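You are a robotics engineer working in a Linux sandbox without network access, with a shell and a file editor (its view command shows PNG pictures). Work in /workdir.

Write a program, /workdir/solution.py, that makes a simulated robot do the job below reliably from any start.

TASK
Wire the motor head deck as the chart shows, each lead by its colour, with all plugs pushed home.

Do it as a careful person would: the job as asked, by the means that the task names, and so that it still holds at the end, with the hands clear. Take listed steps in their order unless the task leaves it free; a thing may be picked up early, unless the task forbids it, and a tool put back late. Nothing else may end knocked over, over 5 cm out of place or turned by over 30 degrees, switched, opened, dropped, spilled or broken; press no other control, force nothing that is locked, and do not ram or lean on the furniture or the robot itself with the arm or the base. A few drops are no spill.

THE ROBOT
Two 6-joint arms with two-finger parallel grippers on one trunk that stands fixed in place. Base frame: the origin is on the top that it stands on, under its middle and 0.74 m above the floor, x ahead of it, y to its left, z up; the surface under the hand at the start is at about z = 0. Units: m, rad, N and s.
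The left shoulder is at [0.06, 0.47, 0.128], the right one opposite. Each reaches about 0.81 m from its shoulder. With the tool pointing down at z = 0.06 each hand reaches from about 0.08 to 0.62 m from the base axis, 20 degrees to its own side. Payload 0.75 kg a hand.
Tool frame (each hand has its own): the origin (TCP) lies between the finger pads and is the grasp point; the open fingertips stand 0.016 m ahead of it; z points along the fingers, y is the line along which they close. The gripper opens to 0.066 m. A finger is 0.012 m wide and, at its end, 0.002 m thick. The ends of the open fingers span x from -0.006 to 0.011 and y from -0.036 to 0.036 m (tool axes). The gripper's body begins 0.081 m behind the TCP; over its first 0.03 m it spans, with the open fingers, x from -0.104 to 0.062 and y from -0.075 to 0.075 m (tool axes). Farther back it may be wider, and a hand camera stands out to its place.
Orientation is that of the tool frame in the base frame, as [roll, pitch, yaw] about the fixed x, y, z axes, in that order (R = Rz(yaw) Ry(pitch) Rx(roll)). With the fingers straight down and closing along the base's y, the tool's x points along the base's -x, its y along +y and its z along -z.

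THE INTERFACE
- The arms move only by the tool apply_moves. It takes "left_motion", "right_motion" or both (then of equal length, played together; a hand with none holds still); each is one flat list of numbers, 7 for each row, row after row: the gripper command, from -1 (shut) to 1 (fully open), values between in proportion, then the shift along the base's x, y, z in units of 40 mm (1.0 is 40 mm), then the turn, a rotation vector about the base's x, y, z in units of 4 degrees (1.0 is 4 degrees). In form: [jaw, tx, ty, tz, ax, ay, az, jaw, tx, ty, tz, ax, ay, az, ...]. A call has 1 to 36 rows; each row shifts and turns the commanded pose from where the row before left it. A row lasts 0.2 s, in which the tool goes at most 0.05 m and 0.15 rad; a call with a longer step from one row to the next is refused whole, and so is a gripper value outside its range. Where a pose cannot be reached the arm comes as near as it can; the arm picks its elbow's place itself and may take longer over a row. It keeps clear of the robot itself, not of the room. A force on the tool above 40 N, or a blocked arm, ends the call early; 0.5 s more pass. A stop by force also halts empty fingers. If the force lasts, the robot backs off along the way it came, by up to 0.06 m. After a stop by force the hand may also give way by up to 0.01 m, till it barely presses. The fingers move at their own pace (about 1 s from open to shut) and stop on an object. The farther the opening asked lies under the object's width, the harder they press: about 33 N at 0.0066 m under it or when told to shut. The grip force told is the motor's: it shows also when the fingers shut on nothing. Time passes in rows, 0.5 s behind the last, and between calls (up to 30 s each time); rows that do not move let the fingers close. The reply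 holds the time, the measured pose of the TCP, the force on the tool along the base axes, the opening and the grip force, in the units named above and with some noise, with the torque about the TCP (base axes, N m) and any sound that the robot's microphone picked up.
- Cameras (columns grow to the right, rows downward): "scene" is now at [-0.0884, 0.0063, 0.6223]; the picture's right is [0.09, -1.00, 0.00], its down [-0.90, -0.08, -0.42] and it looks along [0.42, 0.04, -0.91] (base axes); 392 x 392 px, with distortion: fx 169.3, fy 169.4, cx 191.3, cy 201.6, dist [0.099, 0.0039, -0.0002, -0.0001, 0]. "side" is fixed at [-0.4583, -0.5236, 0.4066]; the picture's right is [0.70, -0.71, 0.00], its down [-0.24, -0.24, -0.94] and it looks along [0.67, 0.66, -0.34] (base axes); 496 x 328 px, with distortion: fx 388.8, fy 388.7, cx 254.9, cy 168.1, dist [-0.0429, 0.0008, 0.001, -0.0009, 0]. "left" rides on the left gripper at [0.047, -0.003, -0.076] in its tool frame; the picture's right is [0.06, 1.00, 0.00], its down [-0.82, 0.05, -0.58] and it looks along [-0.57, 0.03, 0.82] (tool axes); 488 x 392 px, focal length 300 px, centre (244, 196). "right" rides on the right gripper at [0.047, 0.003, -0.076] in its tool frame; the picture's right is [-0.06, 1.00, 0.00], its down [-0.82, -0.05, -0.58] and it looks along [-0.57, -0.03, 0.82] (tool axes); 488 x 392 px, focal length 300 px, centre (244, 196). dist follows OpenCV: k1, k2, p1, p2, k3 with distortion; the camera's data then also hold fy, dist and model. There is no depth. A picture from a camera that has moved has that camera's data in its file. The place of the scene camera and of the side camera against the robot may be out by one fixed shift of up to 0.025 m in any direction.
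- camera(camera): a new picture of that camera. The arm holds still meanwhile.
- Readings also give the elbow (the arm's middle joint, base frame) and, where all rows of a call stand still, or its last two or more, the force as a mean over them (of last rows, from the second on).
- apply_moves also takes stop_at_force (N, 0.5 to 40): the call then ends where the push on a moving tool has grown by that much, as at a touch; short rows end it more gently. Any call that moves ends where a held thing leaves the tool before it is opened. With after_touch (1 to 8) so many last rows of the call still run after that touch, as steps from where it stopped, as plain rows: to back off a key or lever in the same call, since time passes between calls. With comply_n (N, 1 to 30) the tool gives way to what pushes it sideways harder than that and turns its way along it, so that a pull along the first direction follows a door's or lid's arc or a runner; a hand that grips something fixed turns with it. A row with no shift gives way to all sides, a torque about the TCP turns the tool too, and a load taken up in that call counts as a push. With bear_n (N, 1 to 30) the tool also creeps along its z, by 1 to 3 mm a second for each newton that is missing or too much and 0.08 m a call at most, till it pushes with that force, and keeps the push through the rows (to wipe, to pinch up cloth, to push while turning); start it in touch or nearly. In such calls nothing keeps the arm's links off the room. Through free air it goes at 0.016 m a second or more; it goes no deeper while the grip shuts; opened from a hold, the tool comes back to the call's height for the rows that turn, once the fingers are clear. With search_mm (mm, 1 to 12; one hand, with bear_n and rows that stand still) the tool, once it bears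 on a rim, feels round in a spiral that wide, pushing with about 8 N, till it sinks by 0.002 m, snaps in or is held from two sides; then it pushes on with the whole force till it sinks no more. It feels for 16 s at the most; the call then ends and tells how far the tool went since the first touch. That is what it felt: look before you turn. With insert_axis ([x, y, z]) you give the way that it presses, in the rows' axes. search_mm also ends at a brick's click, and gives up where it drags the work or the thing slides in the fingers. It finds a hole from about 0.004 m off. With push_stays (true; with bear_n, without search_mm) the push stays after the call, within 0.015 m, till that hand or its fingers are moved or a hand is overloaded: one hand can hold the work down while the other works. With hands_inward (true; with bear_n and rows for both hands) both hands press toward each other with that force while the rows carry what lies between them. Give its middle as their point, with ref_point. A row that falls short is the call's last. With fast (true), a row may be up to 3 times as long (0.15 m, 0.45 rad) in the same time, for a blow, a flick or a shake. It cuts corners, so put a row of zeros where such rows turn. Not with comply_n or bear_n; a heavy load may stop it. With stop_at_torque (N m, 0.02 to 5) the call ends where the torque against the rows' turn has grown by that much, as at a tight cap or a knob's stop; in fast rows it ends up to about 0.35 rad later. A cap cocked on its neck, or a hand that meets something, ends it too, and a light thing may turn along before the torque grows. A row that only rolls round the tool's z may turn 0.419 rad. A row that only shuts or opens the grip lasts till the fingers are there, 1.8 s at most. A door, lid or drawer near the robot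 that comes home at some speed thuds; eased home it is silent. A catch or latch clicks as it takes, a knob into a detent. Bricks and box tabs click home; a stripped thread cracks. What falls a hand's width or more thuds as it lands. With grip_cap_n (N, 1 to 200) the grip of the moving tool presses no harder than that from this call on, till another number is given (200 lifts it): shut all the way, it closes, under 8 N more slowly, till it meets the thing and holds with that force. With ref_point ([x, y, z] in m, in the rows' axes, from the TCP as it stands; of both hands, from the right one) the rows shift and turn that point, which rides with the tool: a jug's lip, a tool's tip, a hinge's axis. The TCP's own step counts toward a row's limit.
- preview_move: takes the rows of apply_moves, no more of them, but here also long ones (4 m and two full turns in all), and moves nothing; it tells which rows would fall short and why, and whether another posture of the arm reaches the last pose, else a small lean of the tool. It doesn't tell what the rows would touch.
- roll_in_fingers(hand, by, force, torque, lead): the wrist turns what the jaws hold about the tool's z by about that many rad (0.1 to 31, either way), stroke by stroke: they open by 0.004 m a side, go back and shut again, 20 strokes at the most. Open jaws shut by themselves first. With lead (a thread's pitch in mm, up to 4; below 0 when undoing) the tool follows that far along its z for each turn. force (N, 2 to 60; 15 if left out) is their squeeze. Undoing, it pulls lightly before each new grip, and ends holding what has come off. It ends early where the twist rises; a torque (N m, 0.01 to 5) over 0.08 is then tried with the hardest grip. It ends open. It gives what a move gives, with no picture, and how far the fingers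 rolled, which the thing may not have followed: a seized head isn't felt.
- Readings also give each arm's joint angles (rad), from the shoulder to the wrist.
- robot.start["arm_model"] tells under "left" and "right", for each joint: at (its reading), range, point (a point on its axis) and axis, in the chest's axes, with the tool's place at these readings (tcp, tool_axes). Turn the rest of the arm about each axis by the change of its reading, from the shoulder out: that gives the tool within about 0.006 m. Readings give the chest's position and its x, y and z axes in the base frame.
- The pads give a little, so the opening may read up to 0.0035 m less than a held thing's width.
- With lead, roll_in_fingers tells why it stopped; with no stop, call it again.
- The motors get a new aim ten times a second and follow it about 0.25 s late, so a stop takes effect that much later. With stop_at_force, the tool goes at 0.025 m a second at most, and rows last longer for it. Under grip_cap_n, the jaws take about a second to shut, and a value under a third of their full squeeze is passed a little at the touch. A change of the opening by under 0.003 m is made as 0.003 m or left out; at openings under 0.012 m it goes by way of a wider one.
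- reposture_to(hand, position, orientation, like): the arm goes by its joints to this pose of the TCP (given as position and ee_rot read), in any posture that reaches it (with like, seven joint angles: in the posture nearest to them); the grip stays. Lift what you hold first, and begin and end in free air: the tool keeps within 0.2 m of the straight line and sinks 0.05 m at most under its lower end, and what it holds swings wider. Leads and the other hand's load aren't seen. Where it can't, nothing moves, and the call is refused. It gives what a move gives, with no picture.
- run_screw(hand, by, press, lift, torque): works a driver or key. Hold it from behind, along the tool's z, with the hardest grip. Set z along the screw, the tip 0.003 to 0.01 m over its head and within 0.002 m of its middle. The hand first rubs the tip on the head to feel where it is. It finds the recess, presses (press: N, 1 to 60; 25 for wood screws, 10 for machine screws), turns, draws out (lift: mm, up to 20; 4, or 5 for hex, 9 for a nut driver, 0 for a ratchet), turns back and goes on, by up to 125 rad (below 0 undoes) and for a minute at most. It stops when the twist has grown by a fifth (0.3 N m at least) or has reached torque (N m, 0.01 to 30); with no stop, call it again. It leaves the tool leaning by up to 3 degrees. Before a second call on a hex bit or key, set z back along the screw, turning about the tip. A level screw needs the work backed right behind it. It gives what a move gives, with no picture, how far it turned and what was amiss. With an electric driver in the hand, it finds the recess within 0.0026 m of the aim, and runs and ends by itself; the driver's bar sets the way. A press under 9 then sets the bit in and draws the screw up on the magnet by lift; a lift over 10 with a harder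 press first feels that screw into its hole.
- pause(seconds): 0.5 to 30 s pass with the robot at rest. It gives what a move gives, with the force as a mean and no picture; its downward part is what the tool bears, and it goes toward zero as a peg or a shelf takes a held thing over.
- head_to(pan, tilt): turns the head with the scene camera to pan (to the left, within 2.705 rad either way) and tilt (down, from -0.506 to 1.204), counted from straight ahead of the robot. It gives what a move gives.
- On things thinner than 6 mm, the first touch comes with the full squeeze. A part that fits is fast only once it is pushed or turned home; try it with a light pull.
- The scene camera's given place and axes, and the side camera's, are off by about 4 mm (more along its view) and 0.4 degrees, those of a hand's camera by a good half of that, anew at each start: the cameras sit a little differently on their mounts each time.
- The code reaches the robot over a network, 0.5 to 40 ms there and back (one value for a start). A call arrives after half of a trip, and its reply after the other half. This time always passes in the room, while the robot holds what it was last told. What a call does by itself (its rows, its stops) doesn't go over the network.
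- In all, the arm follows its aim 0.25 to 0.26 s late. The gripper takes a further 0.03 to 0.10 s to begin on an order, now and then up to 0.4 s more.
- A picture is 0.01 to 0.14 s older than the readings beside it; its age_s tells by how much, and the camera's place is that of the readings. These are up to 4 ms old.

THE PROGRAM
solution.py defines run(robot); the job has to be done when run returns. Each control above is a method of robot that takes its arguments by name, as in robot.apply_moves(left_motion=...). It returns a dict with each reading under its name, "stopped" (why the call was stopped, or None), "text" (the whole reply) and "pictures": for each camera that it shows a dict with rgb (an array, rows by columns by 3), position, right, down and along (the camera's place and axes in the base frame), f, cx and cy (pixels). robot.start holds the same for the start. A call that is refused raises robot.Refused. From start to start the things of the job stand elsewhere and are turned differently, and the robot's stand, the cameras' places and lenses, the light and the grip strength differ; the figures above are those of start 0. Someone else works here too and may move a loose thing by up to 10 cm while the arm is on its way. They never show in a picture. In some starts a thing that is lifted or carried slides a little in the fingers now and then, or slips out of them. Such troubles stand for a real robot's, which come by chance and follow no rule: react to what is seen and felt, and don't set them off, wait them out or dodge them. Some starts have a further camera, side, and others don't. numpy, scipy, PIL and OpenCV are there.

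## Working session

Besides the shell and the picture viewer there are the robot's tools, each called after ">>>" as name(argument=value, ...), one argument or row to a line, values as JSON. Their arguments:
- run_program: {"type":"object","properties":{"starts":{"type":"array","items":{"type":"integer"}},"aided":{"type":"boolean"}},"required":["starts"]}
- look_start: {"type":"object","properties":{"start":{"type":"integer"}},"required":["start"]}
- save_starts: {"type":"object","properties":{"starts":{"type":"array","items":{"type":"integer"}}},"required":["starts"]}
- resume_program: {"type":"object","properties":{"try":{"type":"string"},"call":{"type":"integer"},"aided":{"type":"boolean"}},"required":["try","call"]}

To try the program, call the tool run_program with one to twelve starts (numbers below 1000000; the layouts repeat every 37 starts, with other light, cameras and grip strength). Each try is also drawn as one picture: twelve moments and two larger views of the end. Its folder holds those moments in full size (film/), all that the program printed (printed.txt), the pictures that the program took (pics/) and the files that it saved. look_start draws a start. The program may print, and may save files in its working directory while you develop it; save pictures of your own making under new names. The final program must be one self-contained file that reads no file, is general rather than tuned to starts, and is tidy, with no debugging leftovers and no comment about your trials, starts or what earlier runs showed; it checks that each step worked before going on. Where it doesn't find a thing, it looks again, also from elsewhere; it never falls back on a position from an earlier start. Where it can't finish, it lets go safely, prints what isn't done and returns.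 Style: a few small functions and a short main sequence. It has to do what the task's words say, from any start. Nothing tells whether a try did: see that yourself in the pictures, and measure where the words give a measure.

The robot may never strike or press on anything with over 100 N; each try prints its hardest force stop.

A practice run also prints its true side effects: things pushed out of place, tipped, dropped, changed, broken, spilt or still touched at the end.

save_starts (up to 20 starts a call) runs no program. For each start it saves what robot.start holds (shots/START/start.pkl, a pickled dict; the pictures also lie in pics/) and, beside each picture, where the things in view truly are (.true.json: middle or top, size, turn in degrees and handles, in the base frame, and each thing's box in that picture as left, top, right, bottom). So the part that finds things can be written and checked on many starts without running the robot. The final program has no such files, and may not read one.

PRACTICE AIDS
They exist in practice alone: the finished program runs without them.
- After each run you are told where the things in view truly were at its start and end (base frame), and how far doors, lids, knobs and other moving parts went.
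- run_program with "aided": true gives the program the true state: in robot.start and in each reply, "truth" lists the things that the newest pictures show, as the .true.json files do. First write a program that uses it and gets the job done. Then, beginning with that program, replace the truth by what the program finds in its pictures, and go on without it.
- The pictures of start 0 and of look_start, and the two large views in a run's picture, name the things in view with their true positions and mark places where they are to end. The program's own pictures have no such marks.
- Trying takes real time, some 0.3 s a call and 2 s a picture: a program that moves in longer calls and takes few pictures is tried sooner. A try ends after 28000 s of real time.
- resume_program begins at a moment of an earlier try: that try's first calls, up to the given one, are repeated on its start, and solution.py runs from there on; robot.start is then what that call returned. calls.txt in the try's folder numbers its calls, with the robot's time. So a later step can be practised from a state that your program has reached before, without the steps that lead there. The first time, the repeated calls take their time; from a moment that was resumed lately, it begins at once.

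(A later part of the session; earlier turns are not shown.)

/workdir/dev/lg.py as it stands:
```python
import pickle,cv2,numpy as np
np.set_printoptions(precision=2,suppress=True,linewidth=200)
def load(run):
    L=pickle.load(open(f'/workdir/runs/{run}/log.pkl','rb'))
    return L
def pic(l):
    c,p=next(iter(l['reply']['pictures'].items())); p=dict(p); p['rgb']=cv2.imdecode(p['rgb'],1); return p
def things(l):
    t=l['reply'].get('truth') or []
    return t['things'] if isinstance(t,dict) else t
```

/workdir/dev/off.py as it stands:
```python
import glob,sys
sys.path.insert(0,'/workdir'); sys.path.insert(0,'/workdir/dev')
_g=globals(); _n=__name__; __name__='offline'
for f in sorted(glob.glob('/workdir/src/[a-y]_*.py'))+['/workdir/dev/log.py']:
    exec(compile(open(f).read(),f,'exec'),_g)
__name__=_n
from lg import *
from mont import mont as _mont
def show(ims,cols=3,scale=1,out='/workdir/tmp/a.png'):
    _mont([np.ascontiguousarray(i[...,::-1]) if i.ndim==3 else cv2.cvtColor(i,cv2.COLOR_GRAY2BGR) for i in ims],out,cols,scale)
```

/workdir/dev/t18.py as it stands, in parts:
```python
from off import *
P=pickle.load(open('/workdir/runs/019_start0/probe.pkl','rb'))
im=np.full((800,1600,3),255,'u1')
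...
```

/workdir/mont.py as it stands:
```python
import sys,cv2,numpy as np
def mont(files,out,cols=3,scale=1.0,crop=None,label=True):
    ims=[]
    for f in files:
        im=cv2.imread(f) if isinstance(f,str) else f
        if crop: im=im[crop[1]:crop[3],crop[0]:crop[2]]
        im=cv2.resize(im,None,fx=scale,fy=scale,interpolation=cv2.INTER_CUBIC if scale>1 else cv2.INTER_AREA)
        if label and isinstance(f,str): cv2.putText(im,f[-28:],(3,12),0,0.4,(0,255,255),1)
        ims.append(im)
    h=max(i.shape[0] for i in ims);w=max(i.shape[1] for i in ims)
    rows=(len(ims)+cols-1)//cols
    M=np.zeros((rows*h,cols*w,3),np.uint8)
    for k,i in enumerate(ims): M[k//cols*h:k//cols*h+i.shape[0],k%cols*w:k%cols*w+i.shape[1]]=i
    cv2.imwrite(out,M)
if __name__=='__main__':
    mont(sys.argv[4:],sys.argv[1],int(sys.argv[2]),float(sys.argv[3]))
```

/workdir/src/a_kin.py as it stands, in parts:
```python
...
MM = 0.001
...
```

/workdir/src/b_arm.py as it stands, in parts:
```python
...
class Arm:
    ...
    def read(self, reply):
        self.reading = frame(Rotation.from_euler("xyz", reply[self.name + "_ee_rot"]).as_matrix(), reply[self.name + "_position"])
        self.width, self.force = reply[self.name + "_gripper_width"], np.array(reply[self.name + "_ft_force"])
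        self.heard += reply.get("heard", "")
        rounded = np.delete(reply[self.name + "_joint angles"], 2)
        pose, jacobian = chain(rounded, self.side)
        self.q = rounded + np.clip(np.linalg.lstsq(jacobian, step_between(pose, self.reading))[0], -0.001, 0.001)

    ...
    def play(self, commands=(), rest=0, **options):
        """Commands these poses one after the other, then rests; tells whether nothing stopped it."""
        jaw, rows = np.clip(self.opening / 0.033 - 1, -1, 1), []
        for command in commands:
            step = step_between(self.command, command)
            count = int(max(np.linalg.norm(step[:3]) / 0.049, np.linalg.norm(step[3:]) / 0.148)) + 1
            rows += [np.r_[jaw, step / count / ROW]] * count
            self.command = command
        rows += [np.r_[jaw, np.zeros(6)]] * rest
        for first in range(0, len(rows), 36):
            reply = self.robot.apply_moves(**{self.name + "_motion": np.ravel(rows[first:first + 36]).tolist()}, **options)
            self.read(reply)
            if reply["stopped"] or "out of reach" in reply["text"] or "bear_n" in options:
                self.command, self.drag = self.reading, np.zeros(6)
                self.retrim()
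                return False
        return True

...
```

>>> run_program(
  starts=[0,1,2,3,5,7,9,11,14,15,18,20],
  aided=true,
)

```text
start 0: the program ran to its end; ended at 1215 s after 927 calls; force stops 1, the hardest at 40 N; side effects: none; picture: runs/020_start0/film.png
truly, at the start (base frame, m): brown lead middle [0.376, 0.249, 0.002]; brown bullet plug middle [0.283, 0.264, 0.006], turned -101.0 degrees; brown bullet plug middle [0.297, 0.227, 0.006], turned -101.0 degrees; black lead middle [0.302, -0.116, 0.009]; black bullet plug middle [0.207, -0.13, 0.006], turned -76.0 degrees; black bullet plug middle [0.234, -0.158, 0.006], turned -76.0 degrees; blue lead middle [0.183, 0.203, 0.01]; blue bullet plug middle [0.082, 0.234, 0.006], turned -105.0 degrees; blue bullet plug middle [0.093, 0.196, 0.006], turned -105.0 degrees; green lead middle [0.286, 0.391, 0.002]; green bullet plug middle [0.204, 0.445, 0.006], turned -114.0 degrees; green bullet plug middle [0.208, 0.406, 0.006], turned -114.0 degrees; red lead middle [0.19, -0.198, 0.002]; red bullet plug middle [0.089, -0.157, 0.006], turned -103.0 degrees; red bullet plug middle [0.1, -0.195, 0.006], turned -103.0 degrees; white lead middle [0.148, -0.273, 0.002]
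truly, at the end (base frame, m): brown lead middle [0.191, 0.215, 0.041]; brown bullet plug middle [0.198, 0.154, 0.05], turned -83.0 degrees; brown bullet plug middle [0.283, 0.219, 0.007], turned 63.0 degrees; black lead middle [0.248, -0.036, 0.043]; black bullet plug middle [0.208, -0.005, 0.05], turned 42.0 degrees; black bullet plug middle [0.339, -0.059, 0.021], turned -68.0 degrees; blue lead middle [0.208, 0.045, 0.061]; blue bullet plug middle [0.198, 0.122, 0.05], turned 124.0 degrees; blue bullet plug middle [0.208, -0.039, 0.05], turned 127.0 degrees; green lead middle [0.283, 0.172, 0.043]; green bullet plug middle [0.174, 0.221, 0.007], turned -113.0 degrees; green bullet plug middle [0.27, 0.138, 0.064], turned -105.0 degrees; red lead middle [0.314, -0.137, 0.008]; red bullet plug middle [0.2, -0.139, 0.007], turned 89.0 degrees; red bullet plug middle [0.285, -0.148, 0.009], turned 59.0 degrees; white lead middle [0.248, 0.05, 0.06]
black lead: no loose black plug was found within reach
black lead: no loose black plug was found within reach
black lead: no loose black plug was found within reach
black lead: no loose black plug was found within reach
green lead: the fingers did not get the green plug alone
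green lead: the fingers did not get the green plug alone
green lead: the fingers did not get the green plug alone
green lead: the fingers did not get the green plug alone
blue lead: the plug would not turn in the fingers as needed
blue lead: the plug was not made out in the fingers
brown lead: the fingers did not get the brown plug alone
brown lead: the fingers did not get the brown plug alone
brown lead: the fingers did not get the brown plug alone
brown lead: the fingers did not get the brown plug alone
red lead: the plug did not go into BOARD A
red lead: the fingers did not get the red plug alone
red lead: the fingers did not get the red plug alone
red lead: the fingers did not get the red plug alone
red lead: the fingers did not get the red plug alone
missing {'BOARD A', 'SWITCH IN', 'MOTOR A', 'MAINS E', 'SWITCH OUT'}
wall 2528 cpu 76

start 1: the program ran to its end; ended at 1365 s after 1000 calls; force stops 0; side effects: none; picture: runs/020_start1/film.png
truly, at the start (base frame, m): brown lead middle [0.319, 0.269, 0.002]; brown bullet plug middle [0.222, 0.266, 0.006], turned -86.0 degrees; brown bullet plug middle [0.245, 0.234, 0.006], turned -86.0 degrees; black lead middle [0.243, -0.133, 0.003]; black bullet plug middle [0.16, -0.08, 0.006], turned -114.0 degrees; black bullet plug middle [0.164, -0.119, 0.006], turned -114.0 degrees; blue lead middle [0.289, 0.441, 0.006]; blue bullet plug middle [0.199, 0.385, 0.006], turned -55.0 degrees; blue bullet plug middle [0.235, 0.369, 0.006], turned -55.0 degrees; green lead middle [0.366, 0.439, 0.002]; green bullet plug middle [0.297, 0.509, 0.006], turned -126.0 degrees; green bullet plug middle [0.293, 0.47, 0.006], turned -126.0 degrees; red lead middle [0.313, -0.148, 0.002]; red bullet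 plug middle [0.212, -0.189, 0.006], turned -59.0 degrees; red bullet plug middle [0.246, -0.209, 0.006], turned -60.0 degrees; white lead middle [0.247, -0.3, 0.002]
truly, at the end (base frame, m): brown lead middle [0.267, 0.149, 0.062]; brown bullet plug middle [0.298, 0.204, 0.05], turned -118.0 degrees; brown bullet plug middle [0.238, 0.117, 0.054], turned -141.0 degrees; black lead middle [0.267, 0.05, 0.061]; black bullet plug middle [0.308, 0.045, 0.05], turned 30.0 degrees; black bullet plug middle [0.238, 0.083, 0.055], turned -47.0 degrees; blue lead middle [0.347, 0.246, 0.032]; blue bullet plug middle [0.298, 0.172, 0.05], turned -143.0 degrees; blue bullet plug middle [0.284, 0.348, 0.006], turned 75.0 degrees; green lead middle [0.389, 0.234, 0.041]; green bullet plug middle [0.335, 0.319, 0.006], turned 89.0 degrees; green bullet plug middle [0.37, 0.188, 0.065], turned -102.0 degrees; red lead middle [0.323, 0.021, 0.06]; red bullet plug middle [0.208, -0.031, 0.011], turned 148.0 degrees; red bullet plug middle [0.354, 0.045, 0.051], turned 120.0 degrees; white lead middle [0.394, -0.038, 0.029]
black lead: the fingers met something beside the black plug
black lead: the fingers met something beside the black plug
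green lead: the plug was not made out in the fingers
green lead: the fingers did not get the green plug alone
green lead: the fingers did not get the green plug alone
green lead: the fingers did not get the green plug alone
blue lead: the fingers met something beside the blue plug
blue lead: the fingers met something beside the blue plug
blue lead: the fingers met something beside the blue plug
blue lead: the fingers met something beside the blue plug
white lead: the plug would not turn in the fingers as needed
white lead: the plug would not turn in the fingers as needed
white lead: the plug did not go into MOTOR B
white lead: the plug did not go into MOTOR B
red lead: no loose red plug was found within reach
red lead: no loose red plug was found within reach
red lead: the red plug is not where it was
red lead: no loose red plug was found within reach
missing {'MOTOR B', 'MAINS E', 'BOARD N', 'MOTOR A'}
wall 2924 cpu 75

start 2: the program ran to its end; ended at 791 s after 598 calls; force stops 0; side effects: none; picture: runs/020_start2/film.png
truly, at the start (base frame, m): brown lead middle [0.31, 0.202, 0.002]; brown bullet plug middle [0.213, 0.222, 0.006], turned -93.0 degrees; brown bullet plug middle [0.231, 0.188, 0.006], turned -93.0 degrees; black lead middle [0.238, -0.143, 0.002]; black bullet plug middle [0.143, -0.11, 0.006], turned -90.0 degrees; black bullet plug middle [0.163, -0.144, 0.006], turned -90.0 degrees; blue lead middle [0.453, 0.25, 0.002]; blue bullet plug middle [0.365, 0.314, 0.006], turned -118.0 degrees; blue bullet plug middle [0.367, 0.274, 0.006], turned -118.0 degrees; green lead middle [0.263, 0.337, 0.002]; green bullet plug middle [0.175, 0.291, 0.006], turned -54.0 degrees; green bullet plug middle [0.212, 0.276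, 0.006], turned -54.0 degrees; red lead middle [0.242, -0.349, 0.002]; red bullet plug middle [0.168, -0.268, 0.006], turned -129.0 degrees; red bullet plug middle [0.162, -0.307, 0.006], turned -129.0 degrees; white lead middle [0.431, -0.315, 0.002]
truly, at the end (base frame, m): brown lead middle [0.291, 0.03, 0.072]; brown bullet plug middle [0.238, 0.017, 0.055], turned -136.0 degrees; brown bullet plug middle [0.298, 0.104, 0.05], turned -90.0 degrees; black lead middle [0.284, -0.05, 0.069]; black bullet plug middle [0.238, -0.017, 0.054], turned 127.0 degrees; black bullet plug middle [0.308, -0.055, 0.051], turned 55.0 degrees; blue lead middle [0.318, -0.006, 0.057]; blue bullet plug middle [0.308, -0.09, 0.051], turned 136.0 degrees; blue bullet plug middle [0.298, 0.072, 0.051], turned 121.0 degrees; green lead middle [0.385, 0.149, 0.047]; green bullet plug middle [0.29, 0.227, 0.007], turned -128.0 degrees; green bullet plug middle [0.37, 0.088, 0.064], turned -103.0 degrees; red lead middle [0.376, -0.143, 0.033]; red bullet plug middle [0.354, -0.055, 0.05], turned -52.0 degrees; red bullet plug middle [0.278, -0.243, 0.007], turned -53.0 degrees; white lead middle [0.347, 0.007, 0.077]
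green lead: the fingers did not get the green plug alone
green lead: the fingers did not get the green plug alone
green lead: the fingers did not get the green plug alone
green lead: the fingers did not get the green plug alone
red lead: the fingers did not get the red plug alone
red lead: the fingers did not get the red plug alone
red lead: the fingers did not get the red plug alone
red lead: the fingers did not get the red plug alone
missing {'MOTOR A', 'MAINS E'}
wall 1535 cpu 39

start 3: the program ran to its end; ended at 963 s after 715 calls; force stops 0; side effects: none; picture: runs/020_start3/film.png
truly, at the start (base frame, m): brown lead middle [0.276, 0.13, 0.002]; brown bullet plug middle [0.183, 0.162, 0.006], turned -101.0 degrees; brown bullet plug middle [0.196, 0.124, 0.006], turned -101.0 degrees; black lead middle [0.24, -0.264, 0.002]; black bullet plug middle [0.15, -0.224, 0.006], turned -105.0 degrees; black bullet plug middle [0.161, -0.262, 0.006], turned -105.0 degrees; blue lead middle [0.202, 0.157, 0.003]; blue bullet plug middle [0.11, 0.162, 0.006], turned -112.0 degrees; blue bullet plug middle [0.115, 0.123, 0.006], turned -112.0 degrees; green lead middle [0.273, 0.304, 0.002]; green bullet plug middle [0.179, 0.334, 0.006], turned -98.0 degrees; green bullet plug middle [0.194, 0.297, 0.006], turned -98.0 degrees; red lead middle [0.385, -0.331, 0.002]; red bullet plug middle [0.277, -0.319, 0.006], turned -88.0 degrees; red bullet plug middle [0.298, -0.352, 0.006], turned -88.0 degrees; white lead middle [0.364, -0.491, 0.002]
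truly, at the end (base frame, m): brown lead middle [0.353, 0.119, 0.013]; brown bullet plug middle [0.347, 0.116, 0.012], turned 32.0 degrees; brown bullet plug middle [0.332, 0.156, 0.008], turned -35.0 degrees; black lead middle [0.236, -0.072, 0.06]; black bullet plug middle [0.258, -0.105, 0.05], turned 62.0 degrees; black bullet plug middle [0.188, -0.067, 0.054], turned -45.0 degrees; blue lead middle [0.234, 0.083, 0.038]; blue bullet plug middle [0.248, 0.022, 0.05], turned 122.0 degrees; blue bullet plug middle [0.151, 0.091, 0.006], turned 168.0 degrees; green lead middle [0.28, 0.111, 0.027]; green bullet plug middle [0.218, 0.105, 0.007], turned -176.0 degrees; green bullet plug middle [0.301, 0.151, 0.007], turned 54.0 degrees; red lead middle [0.348, -0.171, 0.043]; red bullet plug middle [0.286, -0.297, 0.006], turned 154.0 degrees; red bullet plug middle [0.304, -0.105, 0.051], turned -54.0 degrees; white lead middle [0.35, -0.19, 0.032]
green lead: the plug did not go into MOTOR E
green lead: the fingers did not get the green plug alone
green lead: the plug was not made out in the fingers
green lead: the green plug is not where it was
green lead: the green plug is not where it was
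blue lead: the fingers did not get the blue plug alone
blue lead: the fingers did not get the blue plug alone
blue lead: the fingers did not get the blue plug alone
blue lead: the fingers did not get the blue plug alone
brown lead: the plug was not made out in the fingers
brown lead: the plug was not made out in the fingers
brown lead: the plug was not made out in the fingers
brown lead: the brown plug is not where it was
brown lead: the fingers did not get the brown plug alone
white lead: the fingers did not get the white plug alone
white lead: the fingers did not get the white plug alone
white lead: the fingers did not get the white plug alone
white lead: the fingers did not get the white plug alone
red lead: the fingers met something beside the red plug
red lead: the fingers met something beside the red plug
red lead: the fingers met something beside the red plug
red lead: the fingers met something beside the red plug
missing {'MOTOR B', 'MOTOR A', 'MAINS L', 'MAINS E', 'BOARD N', 'SWITCH IN', 'MOTOR E'}
wall 1951 cpu 51

start 5: the program ran to its end; ended at 959 s after 768 calls; force stops 0; side effects: none; picture: runs/020_start5/film.png
truly, at the start (base frame, m): brown lead middle [0.272, 0.248, 0.003]; brown bullet plug middle [0.173, 0.247, 0.006], turned -85.0 degrees; brown bullet plug middle [0.198, 0.221, 0.006], turned -82.0 degrees; black lead middle [0.241, -0.139, 0.003]; black bullet plug middle [0.15, -0.098, 0.006], turned -91.0 degrees; black bullet plug middle [0.17, -0.132, 0.006], turned -91.0 degrees; blue lead middle [0.261, 0.285, 0.003]; blue bullet plug middle [0.162, 0.329, 0.006], turned -104.0 degrees; blue bullet plug middle [0.171, 0.292, 0.006], turned -103.0 degrees; green lead middle [0.361, 0.334, 0.002]; green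 bullet plug middle [0.292, 0.405, 0.006], turned -127.0 degrees; green bullet plug middle [0.288, 0.366, 0.006], turned -127.0 degrees; red lead middle [0.257, -0.2, 0.002]; red bullet plug middle [0.153, -0.232, 0.006], turned -65.0 degrees; red bullet plug middle [0.186, -0.254, 0.006], turned -65.0 degrees; white lead middle [0.449, -0.33, 0.002]
truly, at the end (base frame, m): brown lead middle [0.238, 0.094, 0.047]; brown bullet plug middle [0.298, 0.104, 0.051], turned 93.0 degrees; brown bullet plug middle [0.215, 0.187, 0.007], turned -10.0 degrees; black lead middle [0.258, -0.054, 0.051]; black bullet plug middle [0.308, -0.055, 0.05], turned -10.0 degrees; black bullet plug middle [0.238, -0.017, 0.054], turned -47.0 degrees; blue lead middle [0.242, 0.155, 0.018]; blue bullet plug middle [0.24, 0.23, 0.006], turned -22.0 degrees; blue bullet plug middle [0.259, 0.189, 0.007], turned -128.0 degrees; green lead middle [0.343, 0.152, 0.023]; green bullet plug middle [0.333, 0.216, 0.007], turned 62.0 degrees; green bullet plug middle [0.389, 0.194, 0.008], turned 78.0 degrees; red lead middle [0.389, 0.03, 0.074]; red bullet plug middle [0.354, -0.055, 0.05], turned -54.0 degrees; red bullet plug middle [0.37, 0.055, 0.064], turned 14.0 degrees; white lead middle [0.377, -0.022, 0.06]
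green lead: the plug was not made out in the fingers
green lead: the plug was not made out in the fingers
green lead: the fingers did not get the green plug alone
green lead: the plug was not made out in the fingers
green lead: the fingers did not get the green plug alone
blue lead: the plug was not made out in the fingers
blue lead: the fingers did not get the blue plug alone
blue lead: the plug was not made out in the fingers
blue lead: the fingers did not get the blue plug alone
blue lead: the fingers did not get the blue plug alone
brown lead: the plug was not made out in the fingers
brown lead: the fingers did not get the brown plug alone
brown lead: the fingers did not get the brown plug alone
brown lead: the fingers did not get the brown plug alone
missing {'MAINS N', 'BOARD N', 'MAINS E', 'MOTOR E', 'SWITCH IN'}
wall 1984 cpu 60

start 7: the program ran to its end; ended at 838 s after 725 calls; force stops 0; side effects: none; picture: runs/020_start7/film.png
truly, at the start (base frame, m): brown lead middle [0.353, 0.184, 0.002]; brown bullet plug middle [0.255, 0.194, 0.006], turned -87.0 degrees; brown bullet plug middle [0.277, 0.161, 0.006], turned -87.0 degrees; black lead middle [0.437, -0.221, 0.002]; black bullet plug middle [0.345, -0.183, 0.006], turned -103.0 degrees; black bullet plug middle [0.357, -0.221, 0.006], turned -103.0 degrees; blue lead middle [0.328, 0.312, 0.002]; blue bullet plug middle [0.219, 0.312, 0.006], turned -82.0 degrees; blue bullet plug middle [0.244, 0.281, 0.006], turned -82.0 degrees; green lead middle [0.373, 0.442, 0.002]; green bullet plug middle [0.275, 0.429, 0.006], turned -74.0 degrees; green bullet plug middle [0.303, 0.402, 0.006], turned -74.0 degrees; red lead middle [0.217, -0.162, 0.002]; red bullet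 plug middle [0.108, -0.155, 0.006], turned -85.0 degrees; red bullet plug middle [0.131, -0.188, 0.006], turned -85.0 degrees; white lead middle [0.284, -0.245, 0.002]
truly, at the end (base frame, m): brown lead middle [0.342, 0.117, 0.044]; brown bullet plug middle [0.298, 0.104, 0.05], turned -108.0 degrees; brown bullet plug middle [0.254, 0.142, 0.008], turned 14.0 degrees; black lead middle [0.36, -0.079, 0.048]; black bullet plug middle [0.356, -0.174, 0.012], turned -2.0 degrees; black bullet plug middle [0.308, -0.055, 0.05], turned -109.0 degrees; blue lead middle [0.342, -0.02, 0.072]; blue bullet plug middle [0.308, -0.089, 0.051], turned 132.0 degrees; blue bullet plug middle [0.298, 0.072, 0.05], turned 122.0 degrees; green lead middle [0.411, 0.145, 0.023]; green bullet plug middle [0.39, 0.207, 0.006], turned -144.0 degrees; green bullet plug middle [0.365, 0.16, 0.013], turned -105.0 degrees; red lead middle [0.384, 0.008, 0.072]; red bullet plug middle [0.37, 0.056, 0.064], turned 119.0 degrees; red bullet plug middle [0.354, -0.055, 0.05], turned -82.0 degrees; white lead middle [0.373, -0.165, 0.02]
black lead: no loose black plug was found within reach
black lead: no loose black plug was found within reach
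black lead: no loose black plug was found within reach
black lead: no loose black plug was found within reach
green lead: the plug was not made out in the fingers
green lead: the plug was not made out in the fingers
green lead: no loose green plug was found within reach
green lead: no loose green plug was found within reach
green lead: no loose green plug was found within reach
brown lead: no loose brown plug was found within reach
brown lead: no loose brown plug was found within reach
brown lead: no loose brown plug was found within reach
brown lead: no loose brown plug was found within reach
white lead: the fingers did not get the white plug alone
white lead: the fingers did not get the white plug alone
white lead: the fingers did not get the white plug alone
white lead: the fingers did not get the white plug alone
missing {'SWITCH IN', 'MOTOR E', 'SWITCH OUT', 'MAINS E', 'MOTOR B'}
wall 1555 cpu 63

start 9: the program ran to its end; ended at 787 s after 585 calls; force stops 0; side effects: none; picture: runs/020_start9/film.png
truly, at the start (base frame, m): brown lead middle [0.18, 0.18, 0.002]; brown bullet plug middle [0.093, 0.221, 0.006], turned -113.0 degrees; brown bullet plug middle [0.098, 0.182, 0.006], turned -113.0 degrees; black lead middle [0.118, -0.184, 0.002]; black bullet plug middle [0.022, -0.163, 0.006], turned -93.0 degrees; black bullet plug middle [0.04, -0.198, 0.006], turned -93.0 degrees; blue lead middle [0.182, 0.264, 0.002]; blue bullet plug middle [0.093, 0.327, 0.006], turned -117.0 degrees; blue bullet plug middle [0.096, 0.287, 0.006], turned -117.0 degrees; green lead middle [0.301, 0.356, 0.002]; green bullet plug middle [0.206, 0.384, 0.006], turned -98.0 degrees; green bullet plug middle [0.222, 0.348, 0.006], turned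 -98.0 degrees; red lead middle [0.359, -0.296, 0.002]; red bullet plug middle [0.254, -0.268, 0.006], turned -97.0 degrees; red bullet plug middle [0.27, -0.304, 0.006], turned -97.0 degrees; white lead middle [0.319, -0.396, 0.002]
truly, at the end (base frame, m): brown lead middle [0.158, 0.06, 0.066]; brown bullet plug middle [0.198, 0.104, 0.05], turned -99.0 degrees; brown bullet plug middle [0.138, 0.017, 0.054], turned -160.0 degrees; black lead middle [0.164, -0.04, 0.063]; black bullet plug middle [0.138, -0.017, 0.054], turned -48.0 degrees; black bullet plug middle [0.208, -0.055, 0.052], turned 69.0 degrees; blue lead middle [0.181, 0.263, 0.002]; blue bullet plug middle [0.093, 0.327, 0.006], turned -117.0 degrees; blue bullet plug middle [0.096, 0.287, 0.006], turned -117.0 degrees; green lead middle [0.247, 0.081, 0.074]; green bullet plug middle [0.198, 0.04, 0.05], turned 119.0 degrees; green bullet plug middle [0.27, 0.088, 0.064], turned -101.0 degrees; red lead middle [0.229, 0.004, 0.123]; red bullet plug middle [0.27, 0.056, 0.064], turned -132.0 degrees; red bullet plug middle [0.254, -0.055, 0.05], turned -94.0 degrees; white lead middle [0.283, -0.135, 0.029]
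black lead: the fingers did not get the black plug alone
blue lead: no loose blue plug was found within reach
blue lead: no loose blue plug was found within reach
blue lead: no loose blue plug was found within reach
blue lead: no loose blue plug was found within reach
blue lead: no loose blue plug was found within reach
white lead: the fingers did not get the white plug alone
white lead: the fingers did not get the white plug alone
white lead: the fingers did not get the white plug alone
white lead: the fingers did not get the white plug alone
missing {'BOARD N', 'MOTOR B', 'MAINS N'}
wall 1436 cpu 50

start 11: the program ran to its end; ended at 898 s after 697 calls; force stops 0; side effects: none; picture: runs/020_start11/film.png
truly, at the start (base frame, m): brown lead middle [0.349, 0.345, 0.002]; brown bullet plug middle [0.257, 0.31, 0.006], turned -60.0 degrees; brown bullet plug middle [0.291, 0.29, 0.006], turned -60.0 degrees; black lead middle [0.335, -0.132, 0.002]; black bullet plug middle [0.266, -0.06, 0.006], turned -127.0 degrees; black bullet plug middle [0.261, -0.099, 0.006], turned -127.0 degrees; blue lead middle [0.224, 0.293, 0.005]; blue bullet plug middle [0.122, 0.315, 0.006], turned -97.0 degrees; blue bullet plug middle [0.138, 0.279, 0.006], turned -97.0 degrees; green lead middle [0.349, 0.44, 0.002]; green bullet plug middle [0.256, 0.472, 0.006], turned -100.0 degrees; green bullet plug middle [0.269, 0.435, 0.006], turned -100.0 degrees; red lead middle [0.436, -0.221, 0.002]; red bullet plug middle [0.333, -0.185, 0.006], turned -101.0 degrees; red bullet plug middle [0.346, -0.222, 0.006], turned -101.0 degrees; white lead middle [0.248, -0.27, 0.002]
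truly, at the end (base frame, m): brown lead middle [0.253, 0.213, 0.039]; brown bullet plug middle [0.298, 0.204, 0.05], turned 143.0 degrees; brown bullet plug middle [0.278, 0.243, 0.006], turned -69.0 degrees; black lead middle [0.248, 0.053, 0.044]; black bullet plug middle [0.264, -0.055, 0.008], turned 16.0 degrees; black bullet plug middle [0.308, 0.045, 0.05], turned 25.0 degrees; blue lead middle [0.32, 0.087, 0.066]; blue bullet plug middle [0.298, 0.172, 0.05], turned -72.0 degrees; blue bullet plug middle [0.308, 0.011, 0.051], turned -52.0 degrees; green lead middle [0.396, 0.228, 0.045]; green bullet plug middle [0.328, 0.332, 0.008], turned -173.0 degrees; green bullet plug middle [0.37, 0.188, 0.065], turned -101.0 degrees; red lead middle [0.337, 0.038, 0.053]; red bullet plug middle [0.354, 0.045, 0.05], turned -98.0 degrees; red bullet plug middle [0.293, -0.065, 0.009], turned -163.0 degrees; white lead middle [0.359, 0.083, 0.055]
black lead: no loose black plug was found within reach
black lead: no loose black plug was found within reach
black lead: no loose black plug was found within reach
black lead: no loose black plug was found within reach
green lead: the fingers did not get the green plug alone
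green lead: the fingers did not get the green plug alone
green lead: the fingers did not get the green plug alone
green lead: the fingers did not get the green plug alone
brown lead: the plug was not made out in the fingers
brown lead: no loose brown plug was found within reach
brown lead: no loose brown plug was found within reach
brown lead: no loose brown plug was found within reach
red lead: the fingers met something beside the red plug
red lead: the fingers met something beside the red plug
red lead: the fingers met something beside the red plug
red lead: the fingers met something beside the red plug
missing {'SWITCH IN', 'MAINS E', 'SWITCH OUT', 'MOTOR A'}
wall 1619 cpu 53

start 14: the program ran to its end; ended at 1251 s after 950 calls; force stops 1, the hardest at 41 N; side effects: none; picture: runs/020_start14/film.png
truly, at the start (base frame, m): brown lead middle [0.316, 0.273, 0.002]; brown bullet plug middle [0.224, 0.237, 0.006], turned -60.0 degrees; brown bullet plug middle [0.258, 0.218, 0.006], turned -60.0 degrees; black lead middle [0.15, -0.146, 0.005]; black bullet plug middle [0.065, -0.094, 0.006], turned -96.0 degrees; black bullet plug middle [0.082, -0.129, 0.006], turned -96.0 degrees; blue lead middle [0.218, 0.279, 0.002]; blue bullet plug middle [0.118, 0.299, 0.006], turned -108.0 degrees; blue bullet plug middle [0.127, 0.26, 0.006], turned -108.0 degrees; green lead middle [0.282, 0.492, 0.002]; green bullet plug middle [0.188, 0.459, 0.006], turned -62.0 degrees; green bullet plug middle [0.222, 0.439, 0.006], turned -62.0 degrees; red lead middle [0.266, -0.116, 0.002]; red bullet plug middle [0.155, -0.112, 0.006], turned -72.0 degrees; red bullet plug middle [0.184, -0.139, 0.006], turned -72.0 degrees; white lead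 middle [0.207, -0.325, 0.002]
truly, at the end (base frame, m): brown lead middle [0.31, 0.161, 0.051]; brown bullet plug middle [0.248, 0.154, 0.05], turned -80.0 degrees; brown bullet plug middle [0.244, 0.21, 0.008], turned -25.0 degrees; black lead middle [0.144, -0.049, 0.012]; black bullet plug middle [0.115, -0.05, 0.008], turned -136.0 degrees; black bullet plug middle [0.194, -0.095, 0.008], turned 166.0 degrees; blue lead middle [0.233, 0.046, 0.073]; blue bullet plug middle [0.248, 0.122, 0.05], turned 128.0 degrees; blue bullet plug middle [0.258, -0.039, 0.05], turned 132.0 degrees; green lead middle [0.347, 0.195, 0.043]; green bullet plug middle [0.277, 0.301, 0.007], turned -145.0 degrees; green bullet plug middle [0.32, 0.138, 0.064], turned -102.0 degrees; red lead middle [0.298, 0.065, 0.07]; red bullet plug middle [0.32, 0.106, 0.064], turned -134.0 degrees; red bullet plug middle [0.304, -0.005, 0.05], turned -76.0 degrees; white lead middle [0.207, -0.325, 0.002]
black lead: the plug did not go into BOARD L
black lead: the plug was not made out in the fingers
black lead: the plug would not turn in the fingers as needed
black lead: the fingers did not get the black plug alone
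black lead: the black plug is not where it was
green lead: the fingers did not get the green plug alone
green lead: the fingers did not get the green plug alone
green lead: the fingers did not get the green plug alone
green lead: the fingers did not get the green plug alone
blue lead: the plug was not made out in the fingers
blue lead: the fingers did not get the blue plug alone
blue lead: the plug was not made out in the fingers
brown lead: no loose brown plug was found within reach
brown lead: no loose brown plug was found within reach
brown lead: no loose brown plug was found within reach
brown lead: no loose brown plug was found within reach
white lead: no loose white plug was found within reach
white lead: no loose white plug was found within reach
white lead: no loose white plug was found within reach
white lead: no loose white plug was found within reach
white lead: no loose white plug was found within reach
red lead: the fingers met something beside the red plug
missing {'MAINS E', 'BOARD B', 'SWITCH IN', 'SWITCH OUT', 'BOARD L', 'MOTOR B'}
wall 2431 cpu 78

start 15: the program ran to its end; ended at 881 s after 651 calls; force stops 0; side effects: none; picture: runs/020_start15/film.png
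truly, at the start (base frame, m): brown lead middle [0.195, 0.218, 0.002]; brown bullet plug middle [0.097, 0.207, 0.006], turned -75.0 degrees; brown bullet plug middle [0.125, 0.18, 0.006], turned -75.0 degrees; black lead middle [0.231, -0.196, 0.002]; black bullet plug middle [0.132, -0.185, 0.006], turned -88.0 degrees; black bullet plug middle [0.154, -0.218, 0.006], turned -88.0 degrees; blue lead middle [0.083, 0.235, 0.002]; blue bullet plug middle [-0.012, 0.186, 0.006], turned -62.0 degrees; blue bullet plug middle [0.022, 0.165, 0.006], turned -62.0 degrees; green lead middle [0.25, 0.376, 0.002]; green bullet plug middle [0.151, 0.379, 0.006], turned -83.0 degrees; green bullet plug middle [0.175, 0.348, 0.006], turned -83.0 degrees; red lead middle [0.14, -0.263, 0.002]; red bullet plug middle [0.032, -0.278, 0.006], turned -74.0 degrees; red bullet plug middle [0.061, -0.305, 0.006], turned -74.0 degrees; white lead middle [0.284, -0.462, 0.002]
truly, at the end (base frame, m): brown lead middle [0.103, 0.06, 0.061]; brown bullet plug middle [0.088, 0.017, 0.055], turned 64.0 degrees; brown bullet plug middle [0.148, 0.104, 0.05], turned 146.0 degrees; black lead middle [0.099, -0.029, 0.051]; black bullet plug middle [0.158, -0.055, 0.05], turned 37.0 degrees; black bullet plug middle [0.088, -0.017, 0.054], turned -93.0 degrees; blue lead middle [0.147, -0.014, 0.063]; blue bullet plug middle [0.148, 0.072, 0.05], turned 123.0 degrees; blue bullet plug middle [0.158, -0.089, 0.052], turned -51.0 degrees; green lead middle [0.242, 0.111, 0.04]; green bullet plug middle [0.214, 0.23, 0.008], turned -175.0 degrees; green bullet plug middle [0.22, 0.088, 0.065], turned -97.0 degrees; red lead middle [0.237, 0.035, 0.072]; red bullet plug middle [0.204,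 -0.055, 0.05], turned -48.0 degrees; red bullet plug middle [0.22, 0.056, 0.064], turned 53.0 degrees; white lead middle [0.198, -0.029, 0.065]
green lead: the fingers did not get the green plug alone
green lead: the fingers did not get the green plug alone
green lead: the fingers did not get the green plug alone
green lead: the fingers did not get the green plug alone
blue lead: the left arm was stopped on its way
blue lead: no loose blue plug was found within reach
blue lead: no loose blue plug was found within reach
blue lead: no loose blue plug was found within reach
missing {'MAINS E', 'BOARD N'}
wall 1801 cpu 46

start 18: the program ran to its end; ended at 1283 s after 917 calls; force stops 0; side effects: none; picture: runs/020_start18/film.png
truly, at the start (base frame, m): brown lead middle [0.306, 0.13, 0.002]; brown bullet plug middle [0.21, 0.154, 0.006], turned -95.0 degrees; brown bullet plug middle [0.227, 0.119, 0.006], turned -95.0 degrees; black lead middle [0.364, -0.206, 0.009]; black bullet plug middle [0.273, -0.238, 0.006], turned -66.0 degrees; black bullet plug middle [0.305, -0.261, 0.006], turned -66.0 degrees; blue lead middle [0.212, 0.218, 0.002]; blue bullet plug middle [0.103, 0.225, 0.006], turned -85.0 degrees; blue bullet plug middle [0.126, 0.193, 0.006], turned -85.0 degrees; green lead middle [0.342, 0.29, 0.002]; green bullet plug middle [0.251, 0.329, 0.006], turned -104.0 degrees; green bullet plug middle [0.262, 0.291, 0.006], turned -104.0 degrees; red lead middle [0.297, -0.272, 0.002]; red bullet plug middle [0.195, -0.31, 0.006], turned -61.0 degrees; red bullet plug middle [0.229, -0.331, 0.006], turned -61.0 degrees; white lead middle [0.38, -0.439, 0.002]
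truly, at the end (base frame, m): brown lead middle [0.276, 0.097, 0.039]; brown bullet plug middle [0.248, 0.054, 0.051], turned 165.0 degrees; brown bullet plug middle [0.21, 0.121, 0.007], turned -110.0 degrees; black lead middle [0.281, -0.133, 0.047]; black bullet plug middle [0.258, -0.105, 0.05], turned 29.0 degrees; black bullet plug middle [0.334, -0.208, 0.009], turned -122.0 degrees; blue lead middle [0.258, 0.08, 0.038]; blue bullet plug middle [0.25, 0.122, 0.006], turned -135.0 degrees; blue bullet plug middle [0.248, 0.022, 0.05], turned 124.0 degrees; green lead middle [0.372, 0.057, 0.045]; green bullet plug middle [0.32, 0.038, 0.064], turned 161.0 degrees; green bullet plug middle [0.353, 0.104, 0.008], turned 163.0 degrees; red lead middle [0.348, -0.044, 0.069]; red bullet plug middle [0.304, -0.105, 0.052], turned -83.0 degrees; red bullet plug middle [0.32, 0.006, 0.065], turned 52.0 degrees; white lead middle [0.282, -0.066, 0.053]
black lead: no loose black plug was found within reach
black lead: no loose black plug was found within reach
black lead: no loose black plug was found within reach
black lead: no loose black plug was found within reach
green lead: the plug did not go into MOTOR E
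green lead: no loose green plug was found within reach
green lead: no loose green plug was found within reach
green lead: no loose green plug was found within reach
blue lead: the plug was not made out in the fingers
blue lead: the plug was not made out in the fingers
blue lead: the blue plug is not where it was
blue lead: the blue plug is not where it was
brown lead: the fingers did not get the brown plug alone
brown lead: the fingers did not get the brown plug alone
brown lead: the fingers did not get the brown plug alone
brown lead: the fingers did not get the brown plug alone
white lead: the plug was not made out in the fingers
white lead: the fingers did not get the white plug alone
missing {'SWITCH IN', 'BOARD N', 'MAINS E', 'SWITCH OUT'}
wall 2590 cpu 78

start 20: the program ran to its end; ended at 983 s after 700 calls; force stops 0; side effects: none; picture: runs/020_start20/film.png
truly, at the start (base frame, m): brown lead middle [0.265, 0.213, 0.002]; brown bullet plug middle [0.178, 0.225, 0.006], turned -110.0 degrees; brown bullet plug middle [0.186, 0.186, 0.006], turned -109.0 degrees; black lead middle [0.377, -0.173, 0.002]; black bullet plug middle [0.278, -0.176, 0.006], turned -79.0 degrees; black bullet plug middle [0.304, -0.206, 0.006], turned -79.0 degrees; blue lead middle [0.231, 0.315, 0.002]; blue bullet plug middle [0.13, 0.357, 0.006], turned -104.0 degrees; blue bullet plug middle [0.141, 0.319, 0.006], turned -104.0 degrees; green lead middle [0.376, 0.446, 0.002]; green bullet plug middle [0.282, 0.413, 0.006], turned -61.0 degrees; green bullet plug middle [0.316, 0.393, 0.006], turned -61.0 degrees; red lead middle [0.238, -0.215, 0.002]; red bullet plug middle [0.133, -0.183, 0.006], turned -91.0 degrees; red bullet plug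 middle [0.152, -0.217, 0.006], turned -91.0 degrees; white lead middle [0.403, -0.352, 0.002]
truly, at the end (base frame, m): brown lead middle [0.291, 0.156, 0.074]; brown bullet plug middle [0.248, 0.154, 0.051], turned -119.0 degrees; brown bullet plug middle [0.223, 0.203, 0.008], turned 19.0 degrees; black lead middle [0.221, 0.031, 0.095]; black bullet plug middle [0.188, 0.033, 0.054], turned -143.0 degrees; black bullet plug middle [0.258, -0.005, 0.05], turned 63.0 degrees; blue lead middle [0.172, 0.091, 0.053]; blue bullet plug middle [0.064, 0.109, 0.009], turned -160.0 degrees; blue bullet plug middle [0.248, 0.122, 0.05], turned -90.0 degrees; green lead middle [0.362, 0.185, 0.045]; green bullet plug middle [0.319, 0.301, 0.008], turned -158.0 degrees; green bullet plug middle [0.32, 0.138, 0.065], turned -103.0 degrees; red lead middle [0.282, 0.069, 0.076]; red bullet plug middle [0.32, 0.106, 0.066], turned -133.0 degrees; red bullet plug middle [0.304, -0.005, 0.05], turned -46.0 degrees; white lead middle [0.363, -0.109, 0.02]
black lead: the plug did not go into BOARD L
green lead: the fingers did not get the green plug alone
green lead: the fingers did not get the green plug alone
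green lead: the fingers did not get the green plug alone
green lead: the fingers did not get the green plug alone
blue lead: the plug did not go into BOARD N
blue lead: the fingers did not get the blue plug alone
blue lead: the fingers did not get the blue plug alone
blue lead: the fingers did not get the blue plug alone
brown lead: no loose brown plug was found within reach
brown lead: no loose brown plug was found within reach
brown lead: no loose brown plug was found within reach
brown lead: no loose brown plug was found within reach
white lead: the fingers did not get the white plug alone
white lead: the fingers did not get the white plug alone
white lead: the fingers did not get the white plug alone
white lead: the fingers did not get the white plug alone
missing {'SWITCH IN', 'BOARD N', 'MOTOR B', 'MAINS E'}
wall 1850 cpu 49
```

```bash
cd /workdir && grep -v calib runs/020_start2/notes.txt | cut -c1-210 | head -90
```

```text
  80.3 #54 {'brown': array([-106.,  186.]), 'green': array([-164.,  294.]), 'blue': array([ 27., 313.]), 'black': array([-173., -144.]), 'red': array([-168., -270.]), 'white': array([ -11., -297.])}
  83.6 #58 survey black [(0.9, array([-173., -143.]), 180, np.float64(0.0), True), (0.89, array([-192., -109.]), 178, np.float64(0.0), True)]
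  83.6 #60 ===== black BOARD L
  85.1 #63 black hover 0.88 [-0.5 -0. ] 180
  87.5 #66 down [-0.46  0.77 -1.29] lean 22
  97.6 #72 swing -114 [-0.12  0.13 -0.75] [0.2 0.9 0.1]
 100.4 #77 held 5.7 slant 27 slid [-1.47  0.37  0.84] true slant 28 dz 0.7
 100.4 #77 route 90 [ -53.91 -113.07] 0.075
 111.3 #81 over BOARD L [0.47 0.74 7.99] (array([308., -55.,  72.]), 60.0, 1)
 118.2 #82    ! stopped in row 1 (right hand): it sank and bears again, or is held from two sides; the commanded pose is now t [('heard', 'snap')]
 118.2 #82 searched [  0.27   0.8  -12.55] turned [ 0.67 -0.51 -0.25]
 118.9 #84 HOME (array([308., -55.,  51.]), 60.0, 1)
 126.3 #89 survey black [(0.85, array([-135., -133.]), -150, np.float64(0.04), True)]
 126.3 #90 ===== black SWITCH OUT
 127.9 #93 black hover 0.78 [-0.75  1.3 ] -150
 130.1 #96 down [ 1.92 -0.77 -0.92] lean 8
 141.5 #102 swing -114 [ 0.02 -0.04 -2.35] [ 0.6  1.3 -1.7]
 144.2 #107 held 4.9 slant 22 slid [-6.64  0.42  3.12] true slant 22 dz -0.8
 144.2 #107 route -30 [-66.47 -35.4 ] 0.075
 156.8 #114 over SWITCH OUT [-1.63  0.44  8.9 ] (array([236., -17.,  77.]), 128.0, 0)
 175.3 #115 searched [ 2.79  8.84 -0.61] turned [-1.76 -2.02  0.49]
 175.3 #116 FAILED (array([240., -10.,  68.]), 129.0, 2)
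 186.7 #122 held 4.8 slant 24 slid [-6.35  0.42  2.72] true slant 23 dz -1.3
 186.7 #122 route -30 [-66.47 -35.4 ] 0.075
 199.2 #129 over SWITCH OUT [0.11 0.99 8.07] (array([238., -17.,  77.]), 128.0, 1)
 212.8 #130    ! stopped in row 1 (right hand): it sank and bears again, or is held from two sides; the commanded pose is now t []
 212.8 #130 searched [  1.09   1.3  -12.11] turned [-0.98 -1.83  0.87]
 213.8 #131    !  [('heard', 'snap')]
 213.8 #131 push [ -0.  -0. -12.] [  0.67   1.4  -15.3 ] [-0.5  1.  19.6]
 214.5 #133 HOME (array([238., -17.,  54.]), 128.0, 1)
 221.6 #140 survey green [(0.89, array([-126.,  277.]), -144, np.float64(0.0), True)]
 221.6 #141 ===== green MOTOR E
 224.0 #144 green hover 0.93 [-0.57  0.2 ] -144
 226.2 #147 down [-0.34 -1.09 -1.34] lean 30
 236.3 #155 swing 79 [-0.21  3.05  1.14] [ 3.2 -1.4 -0.5]
 238.6 #160 held 4.2 slant 25 slid [ 0.08 -0.19 -2.18] true slant 24 dz -2.8
 238.6 #160 route 40 [ 33.04 136.47] 0.075
 245.8 #164 over MOTOR E [ 0.16 -0.24  7.9 ] (array([369.,  88.,  87.]), -100.0, 1)
 263.9 #165 searched [  1.02  -0.36 -11.51] turned [ 0.76 -0.79  0.99]
 264.6 #166    !  [('heard', 'snap')]
 264.6 #166 push [ -0.  -0. -12.] [  1.27  -0.27 -16.2 ] [-1.5 -2.3 22.3]
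 265.4 #168 HOME (array([370.,  88.,  64.]), -102.0, 2)
 266.7 #169    !  [('left hand out of reach, approached as far as the arm can', "row 1 (row 1: the arm can't take that pose from this posture; short by 0.0 m and 0.052 rad)")]
 271.1 #173 survey green [(0.72, array([-54., 228.]), 144, np.float64(0.08), True)]
 271.1 #174 ===== green MAINS E
 273.4 #177 green hover 0.75 [ 0.76 -0.2 ] 142
 275.5 #180 down [ 1.64 -0.39 -1.79] lean 22
 280.3 #184 TROUBLE the fingers did not get the green plug alone
 282.0 #187 survey green [(0.81, array([-55., 228.]), 146, np.float64(0.03), True)]
 282.0 #188 ===== green MAINS E
 283.9 #191 green hover 0.76 [1.58 0.06] 142
 286.9 #195 down [-0.36  0.59 -0.21] lean 22
 291.4 #199 TROUBLE the fingers did not get the green plug alone
 293.1 #202 survey green [(0.86, array([-54., 228.]), 144, np.float64(0.13), True)]
 293.1 #203 ===== green MAINS E
 294.9 #206 green hover 0.8 [-1.27 -0.31] 144
 299.4 #212 down [ 0.17  1.7  -1.04] lean 22
 304.2 #216 TROUBLE the fingers did not get the green plug alone
 305.9 #219 survey green [(0.88, array([-55., 227.]), 146, np.float64(0.02), True)]
 305.9 #220 ===== green MAINS E
 307.7 #223 green hover 0.83 [-1.02  0.09] 146
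 310.5 #227 down [-0.04  1.11 -1.22] lean 30
 314.8 #231 TROUBLE the fingers did not get the green plug alone
 316.7 #235 survey blue [(0.94, array([ 29., 274.]), 152, np.float64(0.0), True), (0.9, array([ 28., 313.]), 150, np.float64(0.0), True)]
 316.7 #237 ===== blue MAINS N
 318.3 #240 blue hover 0.94 [-0.  0.] 152
 321.9 #245 down [-1.79 -0.07  0.4 ] lean 15
 333.2 #251 swing 107 [ 0.67  0.18 -1.19] [1.  0.  0.3]
 336.0 #256 held 2.6 slant 28 slid [ 0.3  -0.01 -2.25] true slant 29 dz -0.3
 338.3 #260 held 4.0 slant 27 slid [ 0.66 -0.04 -2.36] true slant 29 dz -0.7
 338.3 #260 route -90 [-48.31 126.04] 0.075
 350.9 #267 over MAINS N [0.13 0.55 6.65] (array([299.,  73.,  71.]), 122.0, 2)
 362.5 #268    ! stopped in row 1 (left hand): it sank and bears again, or is held from two sides; the commanded pose is now th []
 362.5 #268 searched [-2.27 -0.96 -7.42] turned [-2.73  0.42  1.98]
 363.2 #269 push [ -0.  -0. -12.] [ -1.44  -1.27 -10.81] [ 0.3  1.9 21. ]
 363.9 #270    !  [('heard', 'snap')]
 363.9 #270 push [  0.15   0.95 -19.  ] [ -1.13  -0.84 -17.38] [ 2.1 -2.7 21. ]
 364.6 #272 HOME (array([298.,  73.,  51.]), 121.0, 2)
 371.4 #277 survey blue [(0.94, array([ 22., 275.]), 96, np.float64(0.0), True)]
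 371.4 #278 ===== blue BOARD N
 375.6 #281 blue hover 0.94 [ 0.03 -0.5 ] 94
 380.1 #287 down [-0.99 -0.6   1.05] lean 30
 394.1 #295 swing 107 [ 1.61  2.4  -0.7 ] [ 1.1 -1.3 -1.6]
 396.9 #300 held 2.4 slant 21 slid [ 0.84 -0.1  -0.95] true slant 21 dz -0.7
 399.2 #304 held 3.8 slant 21 slid [ 1.14 -0.03 -1.21] true slant 21 dz -1.2
 410.8 #309 held 5.4 slant 21 slid [ 0.68 -0.06 -0.82] true slant 20 dz -0.1
 410.8 #309 route 20 [ 3.42 -5.49] 0.105
 420.8 #315 over BOARD N [ 0.15 -0.23 10.07] (array([308., -89.,  74.]), 135.0, 0)
 427.9 #316    ! stopped in row 1 (left hand): it sank and bears again, or is held from two sides; the commanded pose is now th []
 427.9 #316 searched [ 1.04 -2.98 -9.6 ] turned [ 1.24 -3.85 -0.39]
```

```bash
cd /workdir/dev && cat > t20.py <<'EOF'
# pictures of the hover before each failed take, with widths
from off import *
import re
ims=[]
for r in sorted(glob.glob('/workdir/runs/'+sys.argv[1])):
    name=r.split('/')[-1]; L=load(name); last=None; seen=set()
    for i,l in enumerate(L):
        if l.get('tag')=='hover': last=(i,l); n=0
        if l.get('call')=='apply_moves' and last:
            hand='left' if 'left_motion' in l['args'] else 'right'; m=l['args'][hand+'_motion']
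            if m[0]==-1 and n==0:
                n=1; w=l['reply'][hand+'_gripper_width']
                if not 0.0085<w<0.0112 and last[1]['colour'] not in seen:
                    seen.add(last[1]['colour'])
                    im=pic(L[last[0]-1])['rgb'][0:240,124:364].copy()
                    cv2.putText(im,'%s %s %.1f'%(name[9:],last[1]['colour'],w/MM),(2,234),0,0.55,(255,0,255),2); ims.append(im)
print(len(ims)); show(ims,7,1)
EOF
python3 t20.py '020*'
```

```text
26
```

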